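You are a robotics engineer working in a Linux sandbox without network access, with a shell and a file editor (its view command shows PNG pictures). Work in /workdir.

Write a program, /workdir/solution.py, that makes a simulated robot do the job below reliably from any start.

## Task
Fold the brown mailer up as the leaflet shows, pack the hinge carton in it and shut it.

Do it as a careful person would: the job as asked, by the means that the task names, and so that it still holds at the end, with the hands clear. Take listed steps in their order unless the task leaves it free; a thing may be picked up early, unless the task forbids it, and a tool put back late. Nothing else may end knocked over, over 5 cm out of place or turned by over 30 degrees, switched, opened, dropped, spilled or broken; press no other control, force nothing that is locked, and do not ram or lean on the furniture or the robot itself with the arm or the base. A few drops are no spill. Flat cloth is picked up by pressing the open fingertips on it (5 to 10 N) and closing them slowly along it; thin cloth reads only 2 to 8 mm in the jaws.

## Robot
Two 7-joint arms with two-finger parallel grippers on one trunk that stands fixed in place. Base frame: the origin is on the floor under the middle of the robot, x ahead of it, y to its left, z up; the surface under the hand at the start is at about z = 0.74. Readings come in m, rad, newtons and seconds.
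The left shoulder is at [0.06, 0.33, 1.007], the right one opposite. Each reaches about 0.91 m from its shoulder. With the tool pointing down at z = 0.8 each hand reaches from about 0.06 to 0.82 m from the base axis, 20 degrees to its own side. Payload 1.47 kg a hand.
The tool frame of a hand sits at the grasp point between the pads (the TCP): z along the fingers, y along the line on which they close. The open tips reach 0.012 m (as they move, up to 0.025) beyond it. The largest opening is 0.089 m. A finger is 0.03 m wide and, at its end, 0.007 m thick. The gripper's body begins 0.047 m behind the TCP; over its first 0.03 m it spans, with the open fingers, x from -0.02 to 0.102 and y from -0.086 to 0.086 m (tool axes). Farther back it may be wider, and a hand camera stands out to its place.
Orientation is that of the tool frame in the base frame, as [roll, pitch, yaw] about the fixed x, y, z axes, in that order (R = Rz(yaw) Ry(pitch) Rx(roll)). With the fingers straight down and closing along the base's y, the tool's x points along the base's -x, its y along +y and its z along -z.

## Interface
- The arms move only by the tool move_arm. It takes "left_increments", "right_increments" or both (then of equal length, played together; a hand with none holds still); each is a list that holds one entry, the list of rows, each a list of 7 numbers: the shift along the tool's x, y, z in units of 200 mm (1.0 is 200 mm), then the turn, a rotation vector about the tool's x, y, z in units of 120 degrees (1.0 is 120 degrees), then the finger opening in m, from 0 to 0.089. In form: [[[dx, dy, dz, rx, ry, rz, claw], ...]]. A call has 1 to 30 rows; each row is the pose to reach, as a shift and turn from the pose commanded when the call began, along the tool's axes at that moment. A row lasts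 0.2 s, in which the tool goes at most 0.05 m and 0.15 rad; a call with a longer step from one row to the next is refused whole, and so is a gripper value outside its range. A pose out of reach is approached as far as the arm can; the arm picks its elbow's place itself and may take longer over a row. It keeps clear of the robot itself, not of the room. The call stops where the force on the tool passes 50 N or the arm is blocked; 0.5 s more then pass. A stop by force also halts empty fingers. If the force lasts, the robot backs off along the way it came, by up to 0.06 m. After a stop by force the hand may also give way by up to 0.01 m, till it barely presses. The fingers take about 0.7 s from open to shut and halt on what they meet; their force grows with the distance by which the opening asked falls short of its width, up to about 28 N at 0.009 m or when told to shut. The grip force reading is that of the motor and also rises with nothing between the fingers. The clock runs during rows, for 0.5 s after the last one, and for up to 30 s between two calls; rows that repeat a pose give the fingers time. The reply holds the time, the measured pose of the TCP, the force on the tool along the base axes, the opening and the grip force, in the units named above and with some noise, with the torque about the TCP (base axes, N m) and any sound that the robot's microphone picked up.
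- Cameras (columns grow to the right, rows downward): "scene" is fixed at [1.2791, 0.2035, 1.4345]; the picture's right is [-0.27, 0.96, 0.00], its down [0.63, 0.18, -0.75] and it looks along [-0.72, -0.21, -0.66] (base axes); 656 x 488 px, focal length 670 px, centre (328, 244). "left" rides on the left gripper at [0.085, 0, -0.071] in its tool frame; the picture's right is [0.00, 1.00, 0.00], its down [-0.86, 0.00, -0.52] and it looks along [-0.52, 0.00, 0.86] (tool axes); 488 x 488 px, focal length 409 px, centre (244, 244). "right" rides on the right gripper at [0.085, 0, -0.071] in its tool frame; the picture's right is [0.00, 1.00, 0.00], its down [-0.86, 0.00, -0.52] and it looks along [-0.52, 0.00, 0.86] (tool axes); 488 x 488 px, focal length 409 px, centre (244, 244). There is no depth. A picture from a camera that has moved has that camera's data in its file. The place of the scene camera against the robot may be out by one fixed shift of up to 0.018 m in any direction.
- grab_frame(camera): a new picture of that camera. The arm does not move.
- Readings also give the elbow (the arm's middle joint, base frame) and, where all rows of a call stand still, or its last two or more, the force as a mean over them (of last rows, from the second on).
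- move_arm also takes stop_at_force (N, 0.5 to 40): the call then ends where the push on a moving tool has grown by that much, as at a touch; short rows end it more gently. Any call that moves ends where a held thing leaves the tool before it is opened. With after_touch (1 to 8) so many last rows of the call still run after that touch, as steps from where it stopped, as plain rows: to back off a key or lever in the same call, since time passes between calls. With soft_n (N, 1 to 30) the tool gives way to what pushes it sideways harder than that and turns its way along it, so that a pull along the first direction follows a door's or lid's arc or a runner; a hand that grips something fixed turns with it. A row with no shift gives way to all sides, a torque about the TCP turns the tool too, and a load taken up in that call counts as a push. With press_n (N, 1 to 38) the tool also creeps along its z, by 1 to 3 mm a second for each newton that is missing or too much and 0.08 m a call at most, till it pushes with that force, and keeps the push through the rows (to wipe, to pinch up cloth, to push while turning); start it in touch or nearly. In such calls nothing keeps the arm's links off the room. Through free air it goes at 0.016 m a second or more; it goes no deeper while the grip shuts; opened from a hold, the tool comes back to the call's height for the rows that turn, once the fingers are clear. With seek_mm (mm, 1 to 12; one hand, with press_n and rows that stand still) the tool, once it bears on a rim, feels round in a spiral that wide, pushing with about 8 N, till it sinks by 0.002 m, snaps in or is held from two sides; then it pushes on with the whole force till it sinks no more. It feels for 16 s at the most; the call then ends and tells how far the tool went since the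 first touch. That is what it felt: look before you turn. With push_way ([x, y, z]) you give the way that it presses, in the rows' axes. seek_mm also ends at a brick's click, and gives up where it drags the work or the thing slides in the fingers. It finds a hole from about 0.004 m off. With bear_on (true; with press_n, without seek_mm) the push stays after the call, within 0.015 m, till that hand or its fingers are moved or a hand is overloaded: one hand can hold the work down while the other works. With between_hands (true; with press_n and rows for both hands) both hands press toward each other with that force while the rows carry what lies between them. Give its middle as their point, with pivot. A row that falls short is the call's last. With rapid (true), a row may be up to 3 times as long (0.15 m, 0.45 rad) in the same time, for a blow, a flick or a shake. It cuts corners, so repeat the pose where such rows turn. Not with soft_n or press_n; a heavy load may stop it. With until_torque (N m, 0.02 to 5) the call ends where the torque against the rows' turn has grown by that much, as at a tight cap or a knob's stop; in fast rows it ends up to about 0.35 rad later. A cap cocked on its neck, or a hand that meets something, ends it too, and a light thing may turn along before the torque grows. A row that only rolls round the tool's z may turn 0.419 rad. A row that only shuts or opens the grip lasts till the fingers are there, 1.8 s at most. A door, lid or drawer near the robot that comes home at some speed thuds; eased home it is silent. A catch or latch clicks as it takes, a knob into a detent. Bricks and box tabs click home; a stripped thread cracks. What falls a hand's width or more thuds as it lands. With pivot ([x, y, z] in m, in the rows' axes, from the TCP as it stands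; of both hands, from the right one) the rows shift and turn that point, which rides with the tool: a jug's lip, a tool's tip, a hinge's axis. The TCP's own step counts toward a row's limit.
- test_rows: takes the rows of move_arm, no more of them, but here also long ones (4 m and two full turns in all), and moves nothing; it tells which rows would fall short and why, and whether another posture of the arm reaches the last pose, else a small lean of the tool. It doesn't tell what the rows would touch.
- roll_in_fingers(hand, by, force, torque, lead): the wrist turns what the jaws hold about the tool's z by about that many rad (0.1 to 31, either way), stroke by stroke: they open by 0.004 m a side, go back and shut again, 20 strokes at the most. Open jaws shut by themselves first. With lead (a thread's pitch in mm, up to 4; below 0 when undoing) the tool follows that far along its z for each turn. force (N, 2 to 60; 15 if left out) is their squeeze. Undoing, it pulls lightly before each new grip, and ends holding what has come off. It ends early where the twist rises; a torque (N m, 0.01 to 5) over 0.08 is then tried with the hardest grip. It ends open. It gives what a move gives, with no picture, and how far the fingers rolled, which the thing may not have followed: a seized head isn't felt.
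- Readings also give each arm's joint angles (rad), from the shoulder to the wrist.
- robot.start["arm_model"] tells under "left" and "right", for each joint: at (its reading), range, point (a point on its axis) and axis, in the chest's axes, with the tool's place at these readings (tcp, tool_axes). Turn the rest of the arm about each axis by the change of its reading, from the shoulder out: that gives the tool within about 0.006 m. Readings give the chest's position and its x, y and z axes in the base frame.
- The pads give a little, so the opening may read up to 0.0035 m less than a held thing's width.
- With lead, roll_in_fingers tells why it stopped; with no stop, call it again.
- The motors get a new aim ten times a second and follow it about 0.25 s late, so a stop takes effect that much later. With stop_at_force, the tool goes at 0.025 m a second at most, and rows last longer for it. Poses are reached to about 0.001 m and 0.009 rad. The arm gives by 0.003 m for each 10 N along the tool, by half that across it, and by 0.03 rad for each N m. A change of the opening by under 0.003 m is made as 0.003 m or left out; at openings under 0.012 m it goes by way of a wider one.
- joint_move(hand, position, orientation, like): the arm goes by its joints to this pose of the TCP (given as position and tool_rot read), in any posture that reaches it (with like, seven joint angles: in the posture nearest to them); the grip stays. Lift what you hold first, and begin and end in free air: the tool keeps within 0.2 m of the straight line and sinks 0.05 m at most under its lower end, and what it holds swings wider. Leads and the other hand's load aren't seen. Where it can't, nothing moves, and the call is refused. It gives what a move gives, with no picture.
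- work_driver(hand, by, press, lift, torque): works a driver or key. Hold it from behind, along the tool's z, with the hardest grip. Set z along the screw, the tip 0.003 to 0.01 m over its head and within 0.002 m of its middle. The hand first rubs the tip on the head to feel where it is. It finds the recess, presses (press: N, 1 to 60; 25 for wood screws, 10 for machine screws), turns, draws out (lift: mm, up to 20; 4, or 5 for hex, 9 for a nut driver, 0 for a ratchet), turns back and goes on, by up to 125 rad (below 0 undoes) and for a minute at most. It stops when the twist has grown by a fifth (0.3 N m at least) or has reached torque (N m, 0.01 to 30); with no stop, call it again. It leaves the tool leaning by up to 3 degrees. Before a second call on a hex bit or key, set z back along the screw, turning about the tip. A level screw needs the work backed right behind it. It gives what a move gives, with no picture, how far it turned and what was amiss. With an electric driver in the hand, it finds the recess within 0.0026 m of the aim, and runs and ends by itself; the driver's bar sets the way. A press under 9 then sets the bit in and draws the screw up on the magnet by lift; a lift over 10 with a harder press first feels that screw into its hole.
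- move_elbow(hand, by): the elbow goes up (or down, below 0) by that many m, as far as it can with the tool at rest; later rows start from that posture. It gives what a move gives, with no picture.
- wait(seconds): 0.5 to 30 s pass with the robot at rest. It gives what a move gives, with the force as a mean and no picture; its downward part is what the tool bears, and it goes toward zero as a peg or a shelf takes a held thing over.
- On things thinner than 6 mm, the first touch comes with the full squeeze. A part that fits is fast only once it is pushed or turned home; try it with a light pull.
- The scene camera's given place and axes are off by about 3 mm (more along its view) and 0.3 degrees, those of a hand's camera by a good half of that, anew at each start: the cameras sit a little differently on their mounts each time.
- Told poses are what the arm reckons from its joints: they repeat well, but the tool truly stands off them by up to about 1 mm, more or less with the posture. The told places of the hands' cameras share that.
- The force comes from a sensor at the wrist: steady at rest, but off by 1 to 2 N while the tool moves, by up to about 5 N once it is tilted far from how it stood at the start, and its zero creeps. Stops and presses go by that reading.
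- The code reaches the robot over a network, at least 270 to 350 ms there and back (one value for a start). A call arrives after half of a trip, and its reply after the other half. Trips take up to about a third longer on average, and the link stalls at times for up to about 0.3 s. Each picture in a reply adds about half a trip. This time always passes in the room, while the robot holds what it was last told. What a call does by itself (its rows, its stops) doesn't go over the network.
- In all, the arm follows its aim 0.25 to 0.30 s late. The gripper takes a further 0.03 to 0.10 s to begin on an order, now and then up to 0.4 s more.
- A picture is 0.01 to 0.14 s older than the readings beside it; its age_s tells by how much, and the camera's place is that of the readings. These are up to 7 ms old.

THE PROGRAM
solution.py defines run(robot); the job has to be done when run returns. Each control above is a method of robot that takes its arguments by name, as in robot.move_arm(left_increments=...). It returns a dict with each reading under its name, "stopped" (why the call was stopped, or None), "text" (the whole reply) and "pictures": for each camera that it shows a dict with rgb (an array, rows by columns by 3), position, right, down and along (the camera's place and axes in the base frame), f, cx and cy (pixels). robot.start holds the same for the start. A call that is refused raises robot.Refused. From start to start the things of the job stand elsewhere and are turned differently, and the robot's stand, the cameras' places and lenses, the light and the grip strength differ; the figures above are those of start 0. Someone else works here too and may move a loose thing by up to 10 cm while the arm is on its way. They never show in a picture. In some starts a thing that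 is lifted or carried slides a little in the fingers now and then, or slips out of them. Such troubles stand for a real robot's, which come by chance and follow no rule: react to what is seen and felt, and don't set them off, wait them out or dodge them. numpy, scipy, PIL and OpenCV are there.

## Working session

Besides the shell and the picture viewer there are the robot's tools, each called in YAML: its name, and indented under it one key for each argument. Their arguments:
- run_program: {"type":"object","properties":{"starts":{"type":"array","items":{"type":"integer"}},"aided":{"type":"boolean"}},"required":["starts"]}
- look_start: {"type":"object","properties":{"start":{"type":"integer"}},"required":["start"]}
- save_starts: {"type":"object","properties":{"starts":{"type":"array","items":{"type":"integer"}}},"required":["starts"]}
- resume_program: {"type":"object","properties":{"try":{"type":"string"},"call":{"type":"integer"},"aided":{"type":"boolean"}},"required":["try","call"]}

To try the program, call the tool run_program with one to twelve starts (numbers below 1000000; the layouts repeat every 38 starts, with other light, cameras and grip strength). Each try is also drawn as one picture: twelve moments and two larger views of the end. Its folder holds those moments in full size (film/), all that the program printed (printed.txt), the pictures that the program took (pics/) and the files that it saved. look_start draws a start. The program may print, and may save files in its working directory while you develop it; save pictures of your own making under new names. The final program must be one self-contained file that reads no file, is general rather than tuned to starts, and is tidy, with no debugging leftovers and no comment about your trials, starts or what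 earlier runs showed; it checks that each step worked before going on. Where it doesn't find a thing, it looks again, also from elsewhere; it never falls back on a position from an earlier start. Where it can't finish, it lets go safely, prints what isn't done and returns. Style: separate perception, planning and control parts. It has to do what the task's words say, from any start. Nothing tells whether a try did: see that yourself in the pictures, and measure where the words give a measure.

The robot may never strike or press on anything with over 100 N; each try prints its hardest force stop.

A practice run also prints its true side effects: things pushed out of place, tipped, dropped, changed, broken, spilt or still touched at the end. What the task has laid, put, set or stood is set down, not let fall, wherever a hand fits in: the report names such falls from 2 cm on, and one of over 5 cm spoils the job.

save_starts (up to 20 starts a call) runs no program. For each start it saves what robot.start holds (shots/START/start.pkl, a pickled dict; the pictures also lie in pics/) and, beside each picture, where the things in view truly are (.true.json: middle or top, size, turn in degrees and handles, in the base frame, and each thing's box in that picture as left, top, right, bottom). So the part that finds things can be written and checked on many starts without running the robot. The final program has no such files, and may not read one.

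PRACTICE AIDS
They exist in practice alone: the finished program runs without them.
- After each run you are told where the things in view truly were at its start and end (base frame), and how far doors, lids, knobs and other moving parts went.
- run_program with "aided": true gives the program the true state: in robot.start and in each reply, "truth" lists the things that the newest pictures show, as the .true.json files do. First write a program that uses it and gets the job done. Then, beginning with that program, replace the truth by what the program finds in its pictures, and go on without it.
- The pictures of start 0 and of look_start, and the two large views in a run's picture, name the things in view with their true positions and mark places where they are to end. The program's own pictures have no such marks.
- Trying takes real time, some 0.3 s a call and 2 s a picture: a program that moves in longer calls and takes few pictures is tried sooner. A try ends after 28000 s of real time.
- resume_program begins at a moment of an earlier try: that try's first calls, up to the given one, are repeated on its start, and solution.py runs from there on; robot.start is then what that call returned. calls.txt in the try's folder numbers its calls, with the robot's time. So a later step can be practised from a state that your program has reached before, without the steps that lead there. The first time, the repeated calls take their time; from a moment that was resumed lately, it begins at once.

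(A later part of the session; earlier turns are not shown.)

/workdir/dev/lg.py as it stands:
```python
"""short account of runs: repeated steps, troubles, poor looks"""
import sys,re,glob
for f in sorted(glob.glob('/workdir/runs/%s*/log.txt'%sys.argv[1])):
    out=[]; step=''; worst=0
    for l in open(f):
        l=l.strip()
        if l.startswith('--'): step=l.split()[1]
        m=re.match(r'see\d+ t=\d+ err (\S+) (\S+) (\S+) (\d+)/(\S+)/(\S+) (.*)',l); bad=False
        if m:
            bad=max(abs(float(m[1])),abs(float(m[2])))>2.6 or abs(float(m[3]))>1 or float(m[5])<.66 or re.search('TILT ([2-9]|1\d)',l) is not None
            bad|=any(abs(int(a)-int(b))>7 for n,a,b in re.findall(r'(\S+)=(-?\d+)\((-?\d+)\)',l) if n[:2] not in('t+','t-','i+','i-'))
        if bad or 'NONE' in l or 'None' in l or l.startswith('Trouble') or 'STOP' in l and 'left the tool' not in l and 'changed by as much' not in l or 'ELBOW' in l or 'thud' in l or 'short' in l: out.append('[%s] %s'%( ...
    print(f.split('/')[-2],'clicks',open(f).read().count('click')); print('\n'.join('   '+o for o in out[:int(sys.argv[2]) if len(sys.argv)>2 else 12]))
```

```bash
cd /workdir && sed -i "s/re.search('TILT/re.search(r'TILT/" dev/lg.py; python dev/lg.py 048_start 7 | cut -c1-170; echo; sed -n '/^-- 14 /,$p' runs/048_start48/log.txt | cut -c1-170
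```

```text
048_start38 clicks 2
   [1] ELBOW off 100 room 274 left [ 11.   6. -10.  20. -21.  -6.  10.] [ 10.   2.  -5.  25.   5.   1. -16.]
048_start39 clicks 2
   [0] Trouble with the front wall: the fingers find nothing firm to lean on
   [2] see10 t=202 err 0.2 0.1 0.1 1573/0.65/1.0  (479 238 -61) TILT 1
048_start46 clicks 2
   [1] ELBOW off 168 room 273 left [-7.  0.  9. 26. -3.  1. -9.] [-19.  -6.  18.  23. -19.  -7.   8.]
   [3] 225 r[119.5 -86.5  10.5] F[ 0.9 -1.   1.6] g0.0 STOP stopped in row 6 (right hand): the force on the tool passed its limit at 50 N
   [3] Trouble with the right back ear: stopped in row 6 (right hand): the force on the tool passed its limit at 50 N (the readings are f
   [3] see11 t=245 err -0.1 0.5 -0.5 3335/0.81/0.7 front=73(90) (479 198 -89)
048_start48 clicks 2
   [1] ELBOW off 52 room 322 left [-7.  3. 11. 25. 10.  1.  8.] [-3.  2.  7. 24. 13.  2.  6.]
   [9] see19 t=397 err 0.1 -0.0 -0.3 1511/0.87/1.0 front=90(90) back=86(87) be-=88(96) (480 88 -90)
   [11] see21 t=484 err -1.3 -1.0 0.0 1111/0.87/0.9 o+=88(89) w-=114(0) t-=80(74) i-=100(106) (479 90 -90)
   [12] see22 t=501 err 0.2 -0.9 -0.2 2252/0.84/0.8 w-=114(0) o-=90(89) (479 90 -90)
   [13] see23 t=507 err 0.3 0.4 -0.0 2026/0.89/0.8 w-=114(0) (480 90 -90)
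   [13] see24 t=542 err -0.3 -0.0 0.5 1237/0.86/1.0 tuck=58(56) w-=114(-1) (478 89 -90)
   [15] see25 t=586 err -0.5 0.6 -0.7 1112/0.87/1.0 w+=94(94) w-=114(-1) (480 91 -91)
048_start51 clicks 2
   [1] ELBOW off 102 room 273 left [ 11.   6. -10.  20. -21.  -6.  10.] [ 10.   2.  -5.  25.   5.   1. -15.]
   [1] see9 t=156 err 0.9 0.5 0.0 1367/0.64/0.9 back=27(27) (478 84 -90)
048_start52 clicks 2

048_start53 clicks 2
   [16] carton29 None true (array([793., -10., 753.]), -68)
   [16] Trouble with the packing: there is no room for the arms
   [16] 656 l[126.4 272.4 188.9] F[ 0.4 -0.1  0. ] g0.0 box [-0.5 -0.2] 0 tNone
   [16] 660 l[-245.2  -79.9  359.2] F[ 0.1  0.1 -0.1] g87.6 box [-0.5 -0.2] 0 tNone
   [16] 682 l[149.4 326.1  45.1] F[ 0.2  0.1 -1.1] g0.0 box [-0.7  0.3] 0 tNone
   [16] 684 l[149.8 327.   34.9] F[0.3 0.2 0. ] g0.0 STOP stopped in row 4 (left hand): the force on the tool changed by as much as was as
   [16] 688 l[ 54.5 240.5  35.1] F[1.8 1.2 2.6] g0.0 box [-0.7  0.3] 0 tNone
048_start54 clicks 2
   [] blank3 None 206/0.07/3.9
   [] blank4 None 63/0.02/3.9
   [6] see15 NONE 649/0.39/1.0
   [7] see17 NONE 562/0.34/1.1
   [8] see19 NONE 417/0.29/1.3
   [9] see21 NONE 1281/0.58/0.9
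   [14] see29 t=614 err 1.1 -0.5 0.0 952/0.68/0.9 w-=0(94) (479 85 -90)
048_start55 clicks 2
   [1] ELBOW off 100 room 273 left [ 11.   6. -10.  20. -21.  -6.  10.] [  9.   2.  -4.  25.   5.   1. -16.]
048_start56 clicks 2
   [1] see9 t=149 err 0.1 0.9 0.0 1404/0.73/1.0 back=28(29) (481 136 -90) TILT 2
   [14] see25 t=552 err 0.4 0.1 -0.2 1233/0.92/0.9 w-=94(0) (482 139 -90)
048_start57 clicks 2
   [16] 627 l[213.8 308.9  45.2] F[-0.1 -0.1 -0.3] g0.0 box [0.3 0.2] -0 tNone
   [16] 629 l[213.8 309.2  34.6] F[-0.5 -0.5  0. ] g0.0 STOP stopped in row 4 (left hand): the force on the tool changed by as much as was
   [16] 633 l[103.  243.9  34.7] F[1.7 0.7 3.6] g0.0 box [0.3 0.2] -0 tNone
   [16] 634 l[101.3 242.1  80.5] F[-0.5 -0.5 -0.3] g0.0 box [0.3 0.2] -0 tNone
048_start58 clicks 2
   [1] ELBOW off 104 room 273 left [ 11.   6. -10.  20. -21.  -6.  10.] [ 10.   2.  -5.  25.   5.   1. -15.]

-- 14 left wing t=542
-- 15 right wing t=542
   546 l[-178.1  -60.5  257.3] F[-0.2 -0.2 -0.7] g21.6/0N box [ 0.3 -0.8] 0 t0 tuck=56
   551 l[-51.2  51.4  61.6] F[-0.3 -0.3 -0.4] g21.6/0N box [ 0.3 -0.8] 0 t0 
   555 l[-31.4  51.3  17.4] F[ 0.1 -0.3 -0.3] g21.6/0N box [ 0.3 -0.8] 0 t0 
   558 l[-32.   51.1  17.6] F[-0.3 -2.1 -0.3] g2.9 box [-0.7  0.2] 0 t0 
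   560 r[ 82.6  51.9 126.9] F[ 0.6 -0.3  0.2] g20.0/0N box [0.3 0.2] 0 t0 
   562 r[ 82.6  51.9 127.3] F[ 0.7 -0.4  0.2] g0.0 box [-0.7  0.2] 0 t0 
   574 r[ 59.8 -49.3  85.6] F[ 4.8 -1.1  1.2] g6.8/6N box [-1.8  1.2] -1 t0 lid=-1 w+=172
   575 r[ 59.6 -50.6  85.8] F[ 4.6 -0.2  1. ] g6.8/7N box [-1.7  0.2] -1 t0 
   578 r[158.4 -52.5 141.9] F[ 1.3 -0.5  0.9] g35.1/0N box [-0.7  0.2] 0 t0 w+=94
   580 r[166.5 -51.6 151.2] F[ 1.3 -0.2  0.9] g87.9 box [-0.7 -0. ] 0 t0 
  see25 t=586 err -0.5 0.6 -0.7 1112/0.87/1.0 w+=94(94) w-=114(-1) (480 91 -91) 
-- 16 packing t=586
   590 l[-81.6  51.5 125.7] F[-0.2  0.2 -0.7] g20.0/0N box [ 0.5 -0. ] 0 t0 
  carton26 (array([790.3, -76.6, 753. ]), -50) true (array([792., -78., 753.]), -49)
   597 r[179.5 -59.  258.5] F[ 0.2 -0.2  0. ] g0.0 box [ 0.5 -0. ] 0 t0 
  carton27 (array([791.7, -78.1, 753. ]), -49) true (array([792., -78., 753.]), -49)
   603 r[166.1 326.3  44.6] F[-1.1 -0.5 -0.5] g0.0 box [ 0.5 -0. ] 0 t0 
   605 r[165.8 326.4  35.2] F[-1.4 -0.7  0.2] g0.0 STOP stopped in row 4 (right hand): the force on the tool changed by as much as was a box [ 0.5 -0. ] 0 t0 
   609 r[ 68.2 243.3  35.4] F[-0.7  0.7  3.9] g0.0 box [ 0.5 -0. ] 0 t0 
   611 r[ 67.9 241.8  81.6] F[-1.4 -0.6 -0.1] g0.0 box [ 0.5 -0. ] 0 t0 
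  carton28 (array([709.4,  20.5, 753. ]), -48) true (array([710.,  20., 753.]), -49)
  carton29 (array([710.,  20., 753.]), -49) true (array([710.,  20., 753.]), -49)
   623 r[ 66.6 244.1  45.7] F[-1.1 -0.7 -0.3] g0.0 box [ 0.5 -0. ] 0 t0 
   625 r[ 66.2 244.3  35. ] F[-1.1 -0.9  0.2] g0.0 STOP stopped in row 4 (right hand): the force on the tool changed by as much as was a box [ 0.5 -0. ] 0 t0 
   628 r[ -1.9 191.1  35.4] F[0.3 0.2 4.4] g0.0 box [ 0.5 -0. ] 0 t0 
   629 r[ -2.5 188.8  81.4] F[-1.  -0.6 -0.2] g0.0 box [ 0.5 -0. ] 0 t0 
  carton30 (array([658.4,  89.8, 753. ]), -50) true (array([658.,  90., 753.]), -49)
   636 r[470.8 -76.9 359.4] F[ 0.  -0.1 -0.1] g87.9 box [ 0.5 -0. ] 0 t0 
   641 l[-289.7  -80.   359. ] F[-0.3 -0.1 -0.6] g87.9 box [ 0.5 -0. ] 0 t0 
  carton31 (array([657.8,  90.1, 753. ]), -49) true (array([658.,  90., 753.]), -49)
   648 l[  0.1 179.5  56.3] F[-0.4 -0.1 -0.5] g87.9 box [ 0.5 -0. ] 0 t0 
   651 l[ -0.3 178.5  25. ] F[-0.4 -0.1 -0.7] g87.9 box [ 0.5 -0. ] 0 t0 
   654 l[ -0.4 178.5  14.8] F[-0.5 -0.3 -0.6] g49.9/28N box [ 0.5 -0. ] 0 t0 
   655 l[ -1.  178.6  21.3] F[-0.5 -0.2 -2.3] g49.9/27N box [ 0.5 -0. ] 0 t0 
   660 l[  0.1 135.3  23.6] F[-0.7 -0.  -2.3] g49.9/28N box [ 0.5 -0. ] 0 t0 
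  see32 t=660 err 0.3 0.8 -0.7 972/0.81/1.1 w-=114(-1) (480 90 -91) 
   666 l[-0.1  1.  35.9] F[-0.3  0.2 -2.1] g49.9/28N box [ 0.5 -0. ] 0 t0 
   667 l[ 0.3  1.8 23.9] F[-0.2 -0.2  0. ] g49.9/28N STOP stopped in row 3 (left hand): the force on the tool changed by as much as was as box [0.5 1. ] 0 t0 
   671 l[ -0.2  95.  153.7] F[-0.3  0.2 -0.7] g59.5 box [-0.4 -9. ] -1 t0 tuck=50
   672 l[ -0.3  97.1 161.7] F[-0.4  0.3 -0.8] g88.4 box [-0.4 -9. ] -1 t0 
  see33 t=676 err 0.1 -0.7 -0.1 2249/0.83/0.8 tuck=51(50) w-=114(-1) (469 91 -91) 
  carton34 (array([469.6,  90.4, 756. ]), 89) true (array([470.,  90., 756.]), 89)
-- 17 shutting t=676
   684 r[179.7 -46.4 258.6] F[ 0.  -0.1  0.1] g0.0 box [-0.1  0.7] 0 t0 
   695 l[-288.   -74.6  348.4] F[-0.3  0.4 -0.4] g43.7/0N box [-0.1  0.7] 0 t0 
  see35 t=697 err 0.0 0.3 -0.2 1260/0.79/1.0 w-=114(-1) (470 91 -91) 
   702 r[  0.7 -66.3  38.6] F[ 0.  -1.   0.7] g0.0 box [-0.1  0.7] 0 t0 
   709 l[ 0.3 22.3 78.3] F[-0.1  4.1  6.7] g34.1/5N box [-0.  -1.3] 0 t0 back=91 lid=62 tuck=116 w-=-8 t-=93
   711 l[-0.2 23.7 64.4] F[-0.3  5.3  4.8] g44.7/3N box [-0.  -1.3] 0 t0 lid=73 tuck=104 w-=-13 t-=95
   714 l[ 0.8 39.7 53.9] F[ 0.  -0.4  4.5] g72.3 box [0.8 4.7] 0 t0 lid=89 tuck=91 w-=-25
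   716 l[ -0.5  39.8 200.4] F[-0.1  0.2 -1. ] g71.5 box [0.8 4.7] 0 t0 
   718 r[ 11.1 -72.7 152.7] F[ 0.4 -0.9  0.6] g0.0 box [0.8 4.7] 0 t0 
   720 l[ -0.1  40.  206.4] F[-0.6  0.4 -0.5] g87.6 box [0.8 4.7] 0 t0 
   725 r[ 18.7 -77.2 159.9] F[ 0.3 -0.8  0.4] g87.9 box [0.8 4.7] 0 t0 
  see36 t=731 err -0.3 -0.7 0.3 1755/0.86/0.8 lid=93(89) w-=114(-25) (473 90 -91) 
```

```bash
cd /workdir && wc -l src/*.py && cat src/g_job.py
```

```text
    94 src/a_geom.py
   131 src/b_model.py
   243 src/c_arm.py
   391 src/d_sight.py
   291 src/e_strokes.py
   235 src/f_planner.py
   639 src/g_job.py
    18 src/z_run.py
  2042 total


# ----------------------------------------------------------------------------------------------
# Control. With the lid toward the robot, each hand works on the end of the mailer on its side
# while the other holds the front wall.
# ----------------------------------------------------------------------------------------------

class Hands:
    """The moves that all steps share. Stops are in the mailer's frame unless said otherwise."""

    def __init__(self, arms, eyes):
        self.arms, self.eyes, self.planner = arms, eyes, Planner(arms)
        self.mailer = None
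        self.holds = {}

    @property
    def holder(self):
        return next((hand for hand, hold in self.holds.items() if hold == 'wall'), None)

    @property
    def loose(self):
        return not {'wall', 'side', 'press'} & set(self.holds.values())

    @property
    def firm(self):
        """Whether the front wall is kept upright, by a hand or by a finished side."""
        return not self.loose or self.mailer.locked('front')

    def placed(self, stops):
        return moved(self.mailer.frame, stops)

    def where(self, hand):
        return inverse(self.mailer.frame) @ self.arms.told[hand][0], self.arms.told[hand][1]

    def tip(self, hand):
        """Where the fingertips of a shut hand truly are."""
        return apply(inverse(self.mailer.frame) @ self.arms.tool(hand), finger_reach(0) * Z)

    def push(self, hand):
        return self.mailer.frame[:3, :3].T @ self.arms.force(hand)

    def stroke(self, hand, stops, **options):
        self.arms.move(hand, self.placed(stops), **options)

    def creep(self, hand, stops, force=7):
        """Goes slowly along stops (base frame), and tells whether the fingers have run into something."""
        return bool(self.arms.play(hand, rows_through(self.arms.told[hand], stops, 5), stop_at_force=force))

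    def travel(self, hand, stops, ignore=()):
        """Takes a free hand to the first of these stops (base frame) in a posture that suits them all."""
        goal = self.planner.sweep(hand, stops, ignore=ignore)[2]
        if goal is None:
            raise Trouble('the hand cannot get there')
        if abs(stops[0][1] - self.arms.told[hand][1]) > 3:
            self.arms.play(hand, [(self.arms.told[hand][0], stops[0][1])])
        if abs(self.arms.joints(hand) - goal).max() > 0.04:
            for joints in self.planner.route(hand, goal, self.mailer, ignore):
                self.arms.jump(hand, joints)

    def park(self, hand):
        if np.linalg.norm(self.arms.tool(hand)[:3, 3] - rest_pose(hand)[:3, 3]) > 20:
            self.travel(hand, [(rest_pose(hand), self.arms.told[hand][1])])

    def view(self, hand, target, sides):
        """Aims the camera of a free hand at a point, from the first of these bearings that it can."""
        views = [viewpoint(target, side, out, up) for out, up in ((80, 310), (30, 340), (150, 360)) for side in sides]
        self.travel(hand, [self.planner.outlook(hand, views)])

    def watch(self, hand, coming=()):
        self.travel(hand, [self.planner.post(hand, self.mailer, coming)])

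    def outlooks(self, still):
        """Takes the free hands from one place to the next from which they see the mailer."""
        free = [hand for hand in HANDS if hand not in self.holds]
        if still:
            yield
        for hand in free:
            self.watch(hand)
        yield
        for hand in free:
            self.view(hand, self.mailer.frame[:3, 3], [-END[hand] * side for side in (30, 60, 90)])
            yield

    def held(self, mailer):
        """A mailer that has been seen, set right by where the hand on its front wall is."""
        if not self.holder:
            return mailer
        felt = mailer.held_by(self.arms.tool(self.holder))
        return felt if felt.offset(mailer) < 8 else mailer

    def look(self, changes=(), still=False):
        """Finds the mailer anew. `changes` are the angles that the last stroke should have left."""
        if self.holder and self.arms.opening(self.holder) < 0.3:
            self.let_go(self.holder)
        before, self.mailer = self.mailer, self.held(self.mailer.copy(changes))
        for _ in self.outlooks(still):
            found = self.eyes.mailer(self.eyes.views(), self.mailer, changes, bool(self.holder))
            if found:
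                self.mailer = self.held(found)
                return
        self.mailer = before
        raise Trouble('the mailer is not to be seen')

    def check_place(self):
        """A mailer that no hand holds may have been moved."""
        planned = self.mailer
        self.look(still=True)
        if planned.offset(self.mailer) > 25:
            raise Trouble('the mailer has been moved')
        if planned.offset(self.mailer) < 5:
            self.mailer = planned

    def reach(self, strokes):
        """Takes hands to the beginnings of their strokes (hand -> stops), and makes sure of the mailer's place."""
        def go():
            for hand, stops in placed.items():
                self.travel(hand, stops)

        placed = {hand: self.placed(stops) for hand, stops in strokes.items()}
        go()
        if self.loose:
            self.check_place()
            go()

    def bear_on(self, hand, spot, force):
        self.travel(hand, self.placed([raised(spot, 110), spot]))
        self.holds[hand] = 'press'
        self.stroke(hand, [raised(spot, 110), raised(spot, 12), spot])
        self.arms.bear(hand, force)

    def let_go(self, hand):
        """Takes the load off a hand, opens it if it grips something, and draws it back."""
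        hold, opening = self.holds.pop(hand, None), self.arms.opening(hand)
        if hold == 'carton' and opening > CARTON[1] - 5:
            self.creep(hand, [raised(self.arms.told[hand], -75)], 4)
        if hold in ('wall', 'side') or opening > self.arms.told[hand][1] + 1:
            opening = min(WIDE, opening + {'wall': 17 if self.firm else 29, 'side': 50}.get(hold, 12))
        here = self.arms.tool(hand), opening
        ways = [[drawn_back(here, 12), raised(drawn_back(here, back), 120 - back)] for back in (120, 55, 15)]
        way = rated(ways[::-1] if hold in ('press', 'stop') else ways, lambda stops: self.planner.sweep(hand, stops, True, ('carton',))[0])[1]
        self.arms.move(hand, [here] * 3 + (way or ways[1]))

    def clear_off(self):
        """Lets go of everything and takes both hands out of the way, the one that does not hold first."""
        for hand in sorted(HANDS, key=lambda hand: hand in self.holds):
            if hand in self.holds or self.arms.tool(hand)[2, 3] < TABLE + 220:
                self.let_go(hand)
        for hand in HANDS:
            self.park(hand)

    def take_hold(self, hand, grip, opening, then=()):
        entry = wall_entry(self.mailer, grip, opening)
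        self.reach({hand: entry + list(then)})
        self.stroke(hand, entry[:2])
        if self.creep(hand, self.placed(entry[2:])):
            raise Trouble('the fingers have run into something at the front wall')
        self.stroke(hand, [(grip[0], opening * share) for share in (0.7, 0.45, 0.2, 0, 0)])
        self.holds[hand] = 'wall'
        if not 0.3 < self.arms.opening(hand) < 5:
            raise Trouble('the front wall is not in the jaws')

    def hold_with(self, hand):
        """Has this hand hold the front wall, and the other let go."""
        other = other_hand(hand)
        if self.holds.get(hand) != 'wall':
            if hand in self.holds:
                self.let_go(hand)
            opening = 22 if self.holder or self.mailer.locked('front') else 44
            self.take_hold(hand, self.planner.wall_hold(hand, self.mailer, opening), opening)
        if other in self.holds:
            self.let_go(other)

    def slide_to(self, station):
        if station is not self.mailer:
            grip = self.where(self.holder)
            self.arms.move(self.holder, [(place.frame @ grip[0], 0.0) for place in self.planner.slide(self.mailer, station)])
            self.mailer = station
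            self.look()
            if not self.holder or station.offset(self.mailer) > 30:
                raise Trouble('the mailer has slipped in the fingers')

    def set_up(self, hand, strokes, then=lambda station: 1):
        """Has the other hand hold the mailer where this one has room for one of the strokes, and says for which."""
        holder = other_hand(hand)
        self.hold_with(holder)
        grip = self.where(holder)

        def rate(option):
            station, variant = option
            rating, body = self.planner.rate_slide(holder, grip, self.mailer, station)
            if rating >= 0:
                rating = min(rating, self.planner.rate(hand, moved(station.frame, strokes[variant]), body))
            return (rating if rating < 0 else min(rating, then(station))) * (1.3 if station is self.mailer else 1)

        station, variant = best(itertools.product(self.planner.stations(self.mailer), strokes), rate)
        if station is not self.mailer:
            self.park(hand)
            self.slide_to(station)
        return variant

    def feel_height(self, hand, stop_at, level):
        """Lowers a fingertip on what lies at about this level, and gives the height that it gets down to."""
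        self.stroke(hand, [stop_at(level + up) for up in (20, 8, 4, 0, -4)])
        return self.tip(hand)[2]

    def feel_edge(self, hand, stop_at, way, reach, force):
        """Presses a fingertip on an edge that lies about `reach` out along `way`.

        Gives how far out the edge truly lies, and by how much the two arms give under the force.
        """
        self.stroke(hand, [stop_at(reach + 9)], stride=4)
        free, holder = self.push(hand) @ way, self.tip(other_hand(hand))
        reach -= force / 2.2
        for _ in range(7):
            self.stroke(hand, [stop_at(reach)], stride=4)
            felt = self.push(hand) @ way - free
            if abs(felt - force) < 0.17 * force:
                lag = self.tip(hand) - apply(self.where(hand)[0], finger_reach(0) * Z)
                give = (lag + holder - self.tip(other_hand(hand))) @ way
                return reach + give, give
            reach -= np.clip((force - felt) / 1.8, -4, 5)
        raise Trouble('the edge of the card is not where it was seen')


class Job(Hands):
    """The steps of the leaflet, the packing and the shutting."""

    def __init__(self, arms, eyes):
        super().__init__(arms, eyes)
        self.attempt = 0
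        self.latched, self.pressed = set(), []

    def find_blank(self):
        """Looks for the leaflet and the blank from high above the table, and gives the views that show them."""
        starts = {hand: self.arms.tool(hand) for hand in HANDS}
        for back, out in ((0, 0), (110, 0), (0, 110), (-70, 50)):
            for hand, frame in starts.items():
                above = shift(max(0, TABLE + 380 - frame[2, 3]) * Z) @ frame
                way = [above] * (not back + out) + [shift((-back, -END[hand] * out, 0)) @ above]
                self.arms.move(hand, [(one, WIDE) for one in way])
            views = self.eyes.views()
            leaflet, self.mailer = self.eyes.leaflet(views), self.eyes.blank(views)
            if leaflet and self.mailer:
                self.planner.things['leaflet'] = leaflet
                return views
        self.mailer = None
        raise Trouble('the blank and the leaflet are not to be seen')

    def circle(self):
        """Views of the blank from opposite sides with each hand, or None if it has been moved meanwhile."""
        views = []
        for hand in HANDS:
            self.park(other_hand(hand))
            for sides in ((-90, -60, -120, -150), (90, 60, 120)):
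                try:
                    self.view(hand, self.mailer.frame[:3, 3], [-END[hand] * side for side in sides])
                except Trouble:
                    continue
                views += self.eyes.views(('scene', hand))
                planned, self.mailer = self.mailer, self.eyes.blank(views[-2:], self.mailer) or self.mailer
                if planned.offset(self.mailer) > 15:
                    return None
        return views

    def survey(self):
        """Finds the things, and learns how the cameras sit from views of the flat blank."""
        first = self.find_blank()
        around = self.circle()
        views = self.circle() if around is None else first + around
        if not views:
            raise Trouble('the blank does not lie still')
        self.mailer = self.eyes.calibrate(self.mailer, views)
        self.planner.things['leaflet'], self.planner.rim = self.eyes.leaflet(views), self.eyes.rim(views)
        with contextlib.suppress(Trouble):
            self.planner.things['carton'] = self.eyes.carton(first, self.mailer) or self.find_carton()

    def fold_front(self):
        """One hand pins the floor while the other lifts the front wall by its edge and folds it up."""
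        def whole(sway, place, flip):
            return [front_blade(place, flip, 112, 110), front_blade(place, flip, 112, 0)] + front_stroke(place, flip, sway)

        sway, place, flip = best(itertools.product((0, -12, -22, 12), (30, -30), (1, -1)),
                                 lambda option: self.planner.rate('left', self.placed(whole(*option))))
        swept = np.vstack(self.planner.sweep('left', self.placed(whole(sway, place, flip)))[1])
        spots = [pin((place, -15), bearing(toward), lean, bearing(toward + roll))
                 for lean, rolls in ((20, (0, 90, -90)), (33, (90, -90)), (45, (90, -90)))
                 for toward in (-90, -125, -155) for roll in rolls]
        spot = best(spots, lambda one: self.planner.rate('right', self.placed([raised(one, 110), one]), swept))
        self.park('right')
        self.reach({'left': whole(sway, place, flip), 'right': [raised(spot, 110), spot]})
        self.bear_on('right', spot, 26)
        blade, edge = functools.partial(front_blade, place, flip), HALF_WIDTH + WALL
        if self.mailer.angles['front'] < 14:
            low = self.feel_height('left', lambda up: blade(edge - 20, up), CARD) - CARD - 1.2 - 0.6 * self.attempt
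            self.stroke('left', [blade(edge - 20, 9), blade(edge + 9, 9)])
            edge, give = self.feel_edge('left', lambda out: blade(out, low), Y, edge, 14)
            self.stroke('left', front_pry(place, flip, edge - WALL, give, low))
        self.stroke('left', front_stroke(place, flip, sway, edge - WALL))
        self.let_go('right')
        self.look({'front': 73})

    def break_back(self):
        """Starts the back wall's crease: the wall is pinned and the floor swung up."""
        spots = [pin((55, -75), bearing(toward), 42, bearing(toward + roll)) for toward in (-30, -55) for roll in (-90, 90)]
< truncated lines 315-329 >
...moved(inverse(self.mailer.frame), onward + moved(station.frame, floor_tilt(grip))))
        self.slide_to(station)
        tilt = floor_tilt(self.where('left'))
        body = self.planner.sweep('left', self.placed(tilt), True)[1][-1]
        self.bear_on('right', best(spots, lambda spot: rate_spot(self.mailer, spot, body)), 24)
        self.stroke('left', tilt + tilt[:5:-2] + [tilt[6]])
        self.let_go('right')
        self.stroke('left', tilt[5::-1])
        self.look({'back': 27})

    def fold_back(self):
        """One hand pins a side while the other draws the back wall up by the tuck."""
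        self.hold_with('left')
        grip, spot = self.where('left'), pin((122, 10), X, 45, Y)

        def rate(option):
            station, stroke = option
            rating, _ = self.planner.rate_slide('left', grip, self.mailer, station)
            return rating if rating < 0 else min(rating, self.planner.rate_pair(
                'left', moved(station.frame, stroke), moved(station.frame, [raised(spot, 110), spot])))

        strokes = [back_stroke(self.mailer, 35, flip) for flip in (-1, 1)]
        station, stroke = best(itertools.product(self.planner.stations(self.mailer), strokes), rate)
        self.slide_to(station)
        self.bear_on('right', spot, 18)
        self.let_go('left')
        self.reach({'left': stroke})
        self.stroke('left', stroke)
        self.look({'back': 64, 'front': 73})

    def fold_ear(self, wall, end):
        hand = WORKER[end]
        self.set_up(hand, {0: sum(ear_stroke(self.mailer, wall, end), [])})
        there, back = ear_stroke(self.mailer, wall, end)
        self.reach({hand: there + back})
        self.stroke(hand, there)
        self.stroke(hand, back)
        self.look({(wall + ' ear', end): 88} | ({'back': 50} if wall == 'back' else {}))

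    def lift_side(self, end):
        hand = WORKER[end]
        blade = functools.partial(side_blade, end, 25)
        whole = [blade(SIDE_END + 14, 90), *sum(side_lift(end), [])]
        self.set_up(hand, {0: whole})
        self.reach({hand: whole})
        low = self.feel_height(hand, lambda up: blade(SIDE_END + 14, up), 0) - 0.5
        edge, give = self.feel_edge(hand, lambda out: blade(out, low), end * X, SIDE_END, 6)
        for stroke in side_lift(end, edge - SIDE_END + HALF_LENGTH, give, low):
            self.stroke(hand, stroke)
        self.look({('outer', end): 42, ('top', end): 11})

    def hold_ears(self, end):
        """Keeps both long walls upright with one hand, so that the other is free for the first side."""
        def rate_rolls(station):
            return min(self.planner.rate_support(station),
                       *(self.planner.rate_pair(WORKER[side], moved(station.frame, side_scoop(side) + side_roll(side)),
                                                moved(station.frame, [side_vice(-side, 9)])) for side in (1, -1)))

        hand = WORKER[end]
        self.set_up(hand, {0: notch_stroke(self.mailer, end)}, rate_rolls)
        stroke = notch_stroke(self.mailer, end)
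        self.reach({hand: stroke})
        free = self.push(hand)
        self.stroke(hand, stroke)
        self.holds[hand] = 'press'
        for _ in range(2):
            step = np.clip((self.push(hand) - free - 20 * Z) / 2.2, -4, 4) * (0, 1, 1)
            self.stroke(hand, moved(shift(step), [self.where(hand)]))
        if (self.push(hand) - free)[2] < 10:
            raise Trouble('the fingers have missed the ears')
        self.let_go(other_hand(hand))
        self.look({'back': 88, 'front': 90})
        if self.mailer.angles['back'] < 76:
            raise Trouble('the ears have slipped from under the fingers')

    def hold_side(self, end):
        """Has a hand hold its finished double wall, and the other let go."""
        hand = WORKER[end]
        if self.holds.get(hand) != 'side':
            entry = [side_vice(end, 36, 130), side_vice(end, 36)]
            self.reach({hand: entry})
            self.stroke(hand, entry)
            self.pinch_side(end)
        if other_hand(hand) in self.holds:
            self.let_go(other_hand(hand))

    def listen(self, end):
        """A tab clicks as it drops into its slot."""
        if self.arms.clicked:
            self.latched.add(end)
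        self.arms.clicked = False

    def pinch_side(self, end):
        hand = WORKER[end]
        self.holds[hand] = 'side'
        for opening in (32, 26, 21, 17, 13, 9):
            self.stroke(hand, [side_vice(end, opening)])
        self.stroke(hand, [(side_vice(end, 9)[0], 0.0)] * 3)
        self.listen(end)
        if not 7.5 < self.arms.opening(hand) < 11:
            raise Trouble('the double wall has not come together')

    def roll_side(self, end):
        """Rolls a side over its ears and pinches it till its tab is in the slot. The hand keeps its hold."""
        hand = WORKER[end]
        if self.mailer.angles['outer', end] < 12:
            self.lift_side(end)
        self.latched.discard(end)
        if self.mailer.rolled(-end):
            self.hold_side(-end)
            self.look({'back': 85})
        else:
            self.hold_ears(-end)
        scoop, roll = side_scoop(end), side_roll(end)
        self.reach({hand: scoop + roll})
        self.stroke(hand, scoop)
        self.stroke(hand, roll)
        self.pinch_side(end)
        self.mailer = self.mailer.copy({('outer', end): 90, ('top', end): 80, ('inner', end): 100})

    def seat_side(self, end):
        """Lets go of a double wall and presses it down flat."""
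        hand = WORKER[end]
        if not self.mailer.rolled(end):
            self.roll_side(end)
        if self.holds.get(hand) != 'side':
            self.hold_side(end)
        loose = side_vice(end, 9)[0], 60.0
        self.stroke(hand, [loose] * 4 + [raised(loose, 62)] + [side_top(end, 68)] * 4)
        self.holds[hand] = 'press'
        self.stroke(hand, [side_top(end, 59)], stride=3)
        self.arms.bear(hand, 20 if end in self.pressed else 14)
        self.stroke(hand, [side_top(end, 60), side_top(end, 130)])
        del self.holds[hand]
        self.listen(end)
        self.pressed.append(end)
        self.mailer = self.mailer.copy({'front': 89, 'back': 89, ('top', end): 91, ('inner', end): 88})
        self.look({('outer', end): 90})

    def seated(self, end):
        return self.mailer.rolled(end) and self.pressed.count(end) >= (1 if end in self.latched else 2)

    def fold_tuck(self):
        hand = WORKER[-1]
        entry, there, back = tuck_stroke(self.mailer, -1)
        self.set_up(hand, {0: entry + there + back})
        self.reach({hand: entry + there + back})
        self.stroke(hand, entry)
        if not 0.3 < self.arms.opening(hand) < 5:
            raise Trouble('the tuck is not in the jaws')
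        self.stroke(hand, there)
        self.stroke(hand, back)
        self.look({'tuck': 55})

    def fold_wing(self, end):
        hand = WORKER[end]
        rise = self.set_up(hand, {rise: sum(wing_stroke(self.mailer, end, rise), []) for rise in (34, 45)})
        there, back = wing_stroke(self.mailer, end, rise)
        self.reach({hand: there + back})
        self.stroke(hand, there)
        self.stroke(hand, back)
        self.look({('wing', end): 94})

    def make_room(self, rate):
        """Frees both hands, with the mailer at a place that has a good rating."""
        if rate(self.mailer) < 0.5:
            self.set_up('right', {0: [(inverse(self.mailer.frame) @ rest_pose('right'), 0.0)]}, rate)
        for hand in list(self.holds):
            self.let_go(hand)

    def find_carton(self, near=None):
        """Looks for the carton, if need be from several places."""
        targets = [] if near is None else [near.frame[:3, 3]]
        targets += [np.array([x, self.mailer.y + y, TABLE]) for x, y in ((800, -100), (self.mailer.x, 0), (650, -150))]
        for target in (None, *targets):
            if target is not None:
                self.park('right')
                self.view('left', target, (150, 180, 120))
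            carton = self.eyes.carton(self.eyes.views(), self.mailer)
            if carton:
                self.planner.things['carton'] = carton
                return carton
        raise Trouble('the carton is not to be seen')

    def come_to_carton(self, hand, carton, stops):
        """Takes a hand to the first of these stops (base frame) and gives the motion that the carton has made."""
        self.travel(hand, stops, ('carton',))
        seen = self.find_carton(carton)
        yaw = wrap(heading(seen.frame[:3, 0]) - heading(carton.frame[:3, 0]), 180)
        way = seen.frame[:3, 3] - carton.frame[:3, 3]
        if np.linalg.norm(way) + abs(yaw) > 25:
            return None
        return shift(way) @ turn(Z, yaw, carton.frame[:3, 3])

    def grip_carton(self, hand, carton, stops):
        """Grips the carton at the first of these stops (base frame), unless it has been moved."""
        motion = self.come_to_carton(hand, carton, [raised(stops[0], 70, WIDE), *stops])
        if motion is None:
            return False
        grip, = moved(motion, stops[:1])
        self.arms.move(hand, [raised(grip, height, WIDE) for height in (70, 30)])
        if self.creep(hand, [(grip[0], WIDE)]):
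            raise Trouble('the fingers have run into something at the carton')
        self.arms.move(hand, [(grip[0], opening) for opening in (78, 70, 62, 54, 0, 0)])
        if abs(self.arms.opening(hand) - CARTON[1]) > 5:
            raise Trouble('the carton is not in the jaws')
        self.holds[hand] = 'carton'
        self.arms.move(hand, [raised(grip, 8)], laden=True)
        return True

    def drag_carton(self, carton):
        """Draws the carton nearer with a fingertip on its top."""
        hand, stops = self.planner.drag(carton, self.mailer)
        self.park(other_hand(hand))
        motion = self.come_to_carton(hand, carton, [raised(stops[0], 50), *stops])
        if motion is None:
            return
        touch, end = moved(motion, stops)
        self.arms.move(hand, [raised(touch, 50), raised(touch, 25), raised(touch, 12)])
        if self.creep(hand, [raised(touch, -7)], 3):
            depth = self.arms.tool(hand)[2, 3] - touch[0][2, 3] - 4
            self.arms.move(hand, [raised(touch, depth), raised(end, depth)], stride=9)
        self.arms.move(hand, [raised(self.arms.told[hand], up) for up in (15, 50)])
        self.park(hand)

    def packed(self):
        carton = self.planner.things.get('carton')
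        return bool(carton) and all(abs(apply(inverse(self.mailer.frame), carton.frame[:3, 3])[:2]) < (40, 32))

    def pack(self):
        """Brings the carton within easy reach, grips it from above and sets it down in the mailer."""
        self.make_room(lambda station: self.planner.rate(PACKER, moved(station.frame, packing(-1)[0]), ignore=('carton',)))
        for _ in range(9):
            carton = self.find_carton()
            if self.packed():
                return
            rating, way = self.planner.way_in(carton, self.mailer)
            if rating < 0.6:
                self.drag_carton(carton)
                continue
            self.park(PACKER)
            self.watch(other_hand(PACKER), way[0])
            if self.grip_carton(PACKER, carton, way[0]):
                self.put_in(PACKER, way[1])
                self.find_carton()
                return

    def put_in(self, hand, flip):
        there, down, away = packing(flip)
        self.stroke(hand, there[:1], stride=25, laden=True)
        self.check_place()
        self.stroke(hand, there, stride=20, laden=True)
        self.creep(hand, self.placed(down), 5)
        if self.where(hand)[0][2, 3] > down[-1][0][2, 3] + 8:
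            self.stroke(hand, there[::-1], stride=20, laden=True)
            raise Trouble('the carton does not go down to the floor')
        del self.holds[hand]
        self.stroke(hand, moved(shift(self.where(hand)[0][:3, 3] - down[-1][0][:3, 3]), away))
        self.look()

    def shut(self):
        """One hand stands behind the mailer while the other shuts the lid."""
        def rate(option, station):
            end, flip = option
            return self.planner.rate_pair(WORKER[-end], moved(station.frame, sum(lid_stroke(self.mailer, flip), [])),
                                          moved(station.frame, [raised(backstop(end, 25), 70), backstop(end, 0)]))

        options = ((1, 1), (1, -1), (-1, -1), (-1, 1))
        self.planner.things.pop('carton', None)
        self.make_room(lambda station: rated(options, lambda option: rate(option, station))[0])
        end, flip = best(options, lambda option: rate(option, self.mailer))
        stopper, hand = WORKER[end], WORKER[-end]
        swing, press = lid_stroke(self.mailer, flip)
        entry = [raised(backstop(end, 25), 70)] + [backstop(end, gap) for gap in (25, 8, 0)]
        self.park(hand)
        self.reach({stopper: entry, hand: swing + press})
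        self.stroke(stopper, entry)
        self.holds[stopper] = 'stop'
        self.stroke(hand, swing)
        self.stroke(hand, press)
        self.stroke(hand, [raised(press[-1], 15), raised(press[-1], 150)])
        self.let_go(stopper)
        self.mailer = self.mailer.copy({'tuck': 89})
        self.look({'lid': 89})

    def steps(self):
        """Each step with its name and with the test that it has worked."""
        def beyond(name, angle):
            return lambda: self.mailer.angles[name] > angle

        bound, sides = functools.partial, {1: 'right', -1: 'left'}
        yield 'front wall', self.fold_front, beyond('front', 55)
        yield "back wall's crease", self.break_back, beyond('back', 17)
        yield 'back wall', self.fold_back, beyond('back', 55)
        for end, side in sides.items():
            for wall in ('back', 'front'):
                yield f'{side} {wall} ear', bound(self.fold_ear, wall, end), beyond((wall + ' ear', end), 72)
            yield f'{side} outer wall', bound(self.lift_side, end), beyond(('outer', end), 22)
        for end, side in sides.items():
            yield f'{side} inner wall', bound(self.roll_side, end), lambda end=end: self.mailer.rolled(end)
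        for end, side in sides.items():
            yield f'{side} tab', bound(self.seat_side, end), bound(self.seated, end)
        yield 'tuck', self.fold_tuck, beyond('tuck', 35)
        for end in (-1, 1):
            yield f'{sides[end]} wing', bound(self.fold_wing, end), beyond(('wing', end), 82)
        yield 'packing', self.pack, self.packed
        yield 'shutting', self.shut, lambda: self.mailer.shut

    def carry_out(self, name, step, done):
        """Tries a step till it has worked."""
        for self.attempt in range(4):
            if done():
                return
            try:
                step()
            except Trouble as trouble:
                print(f'Trouble with the {name}: {trouble}')
                self.clear_off()
                self.look()
        if not done():
            raise Trouble(f'the {name} has not worked')
```

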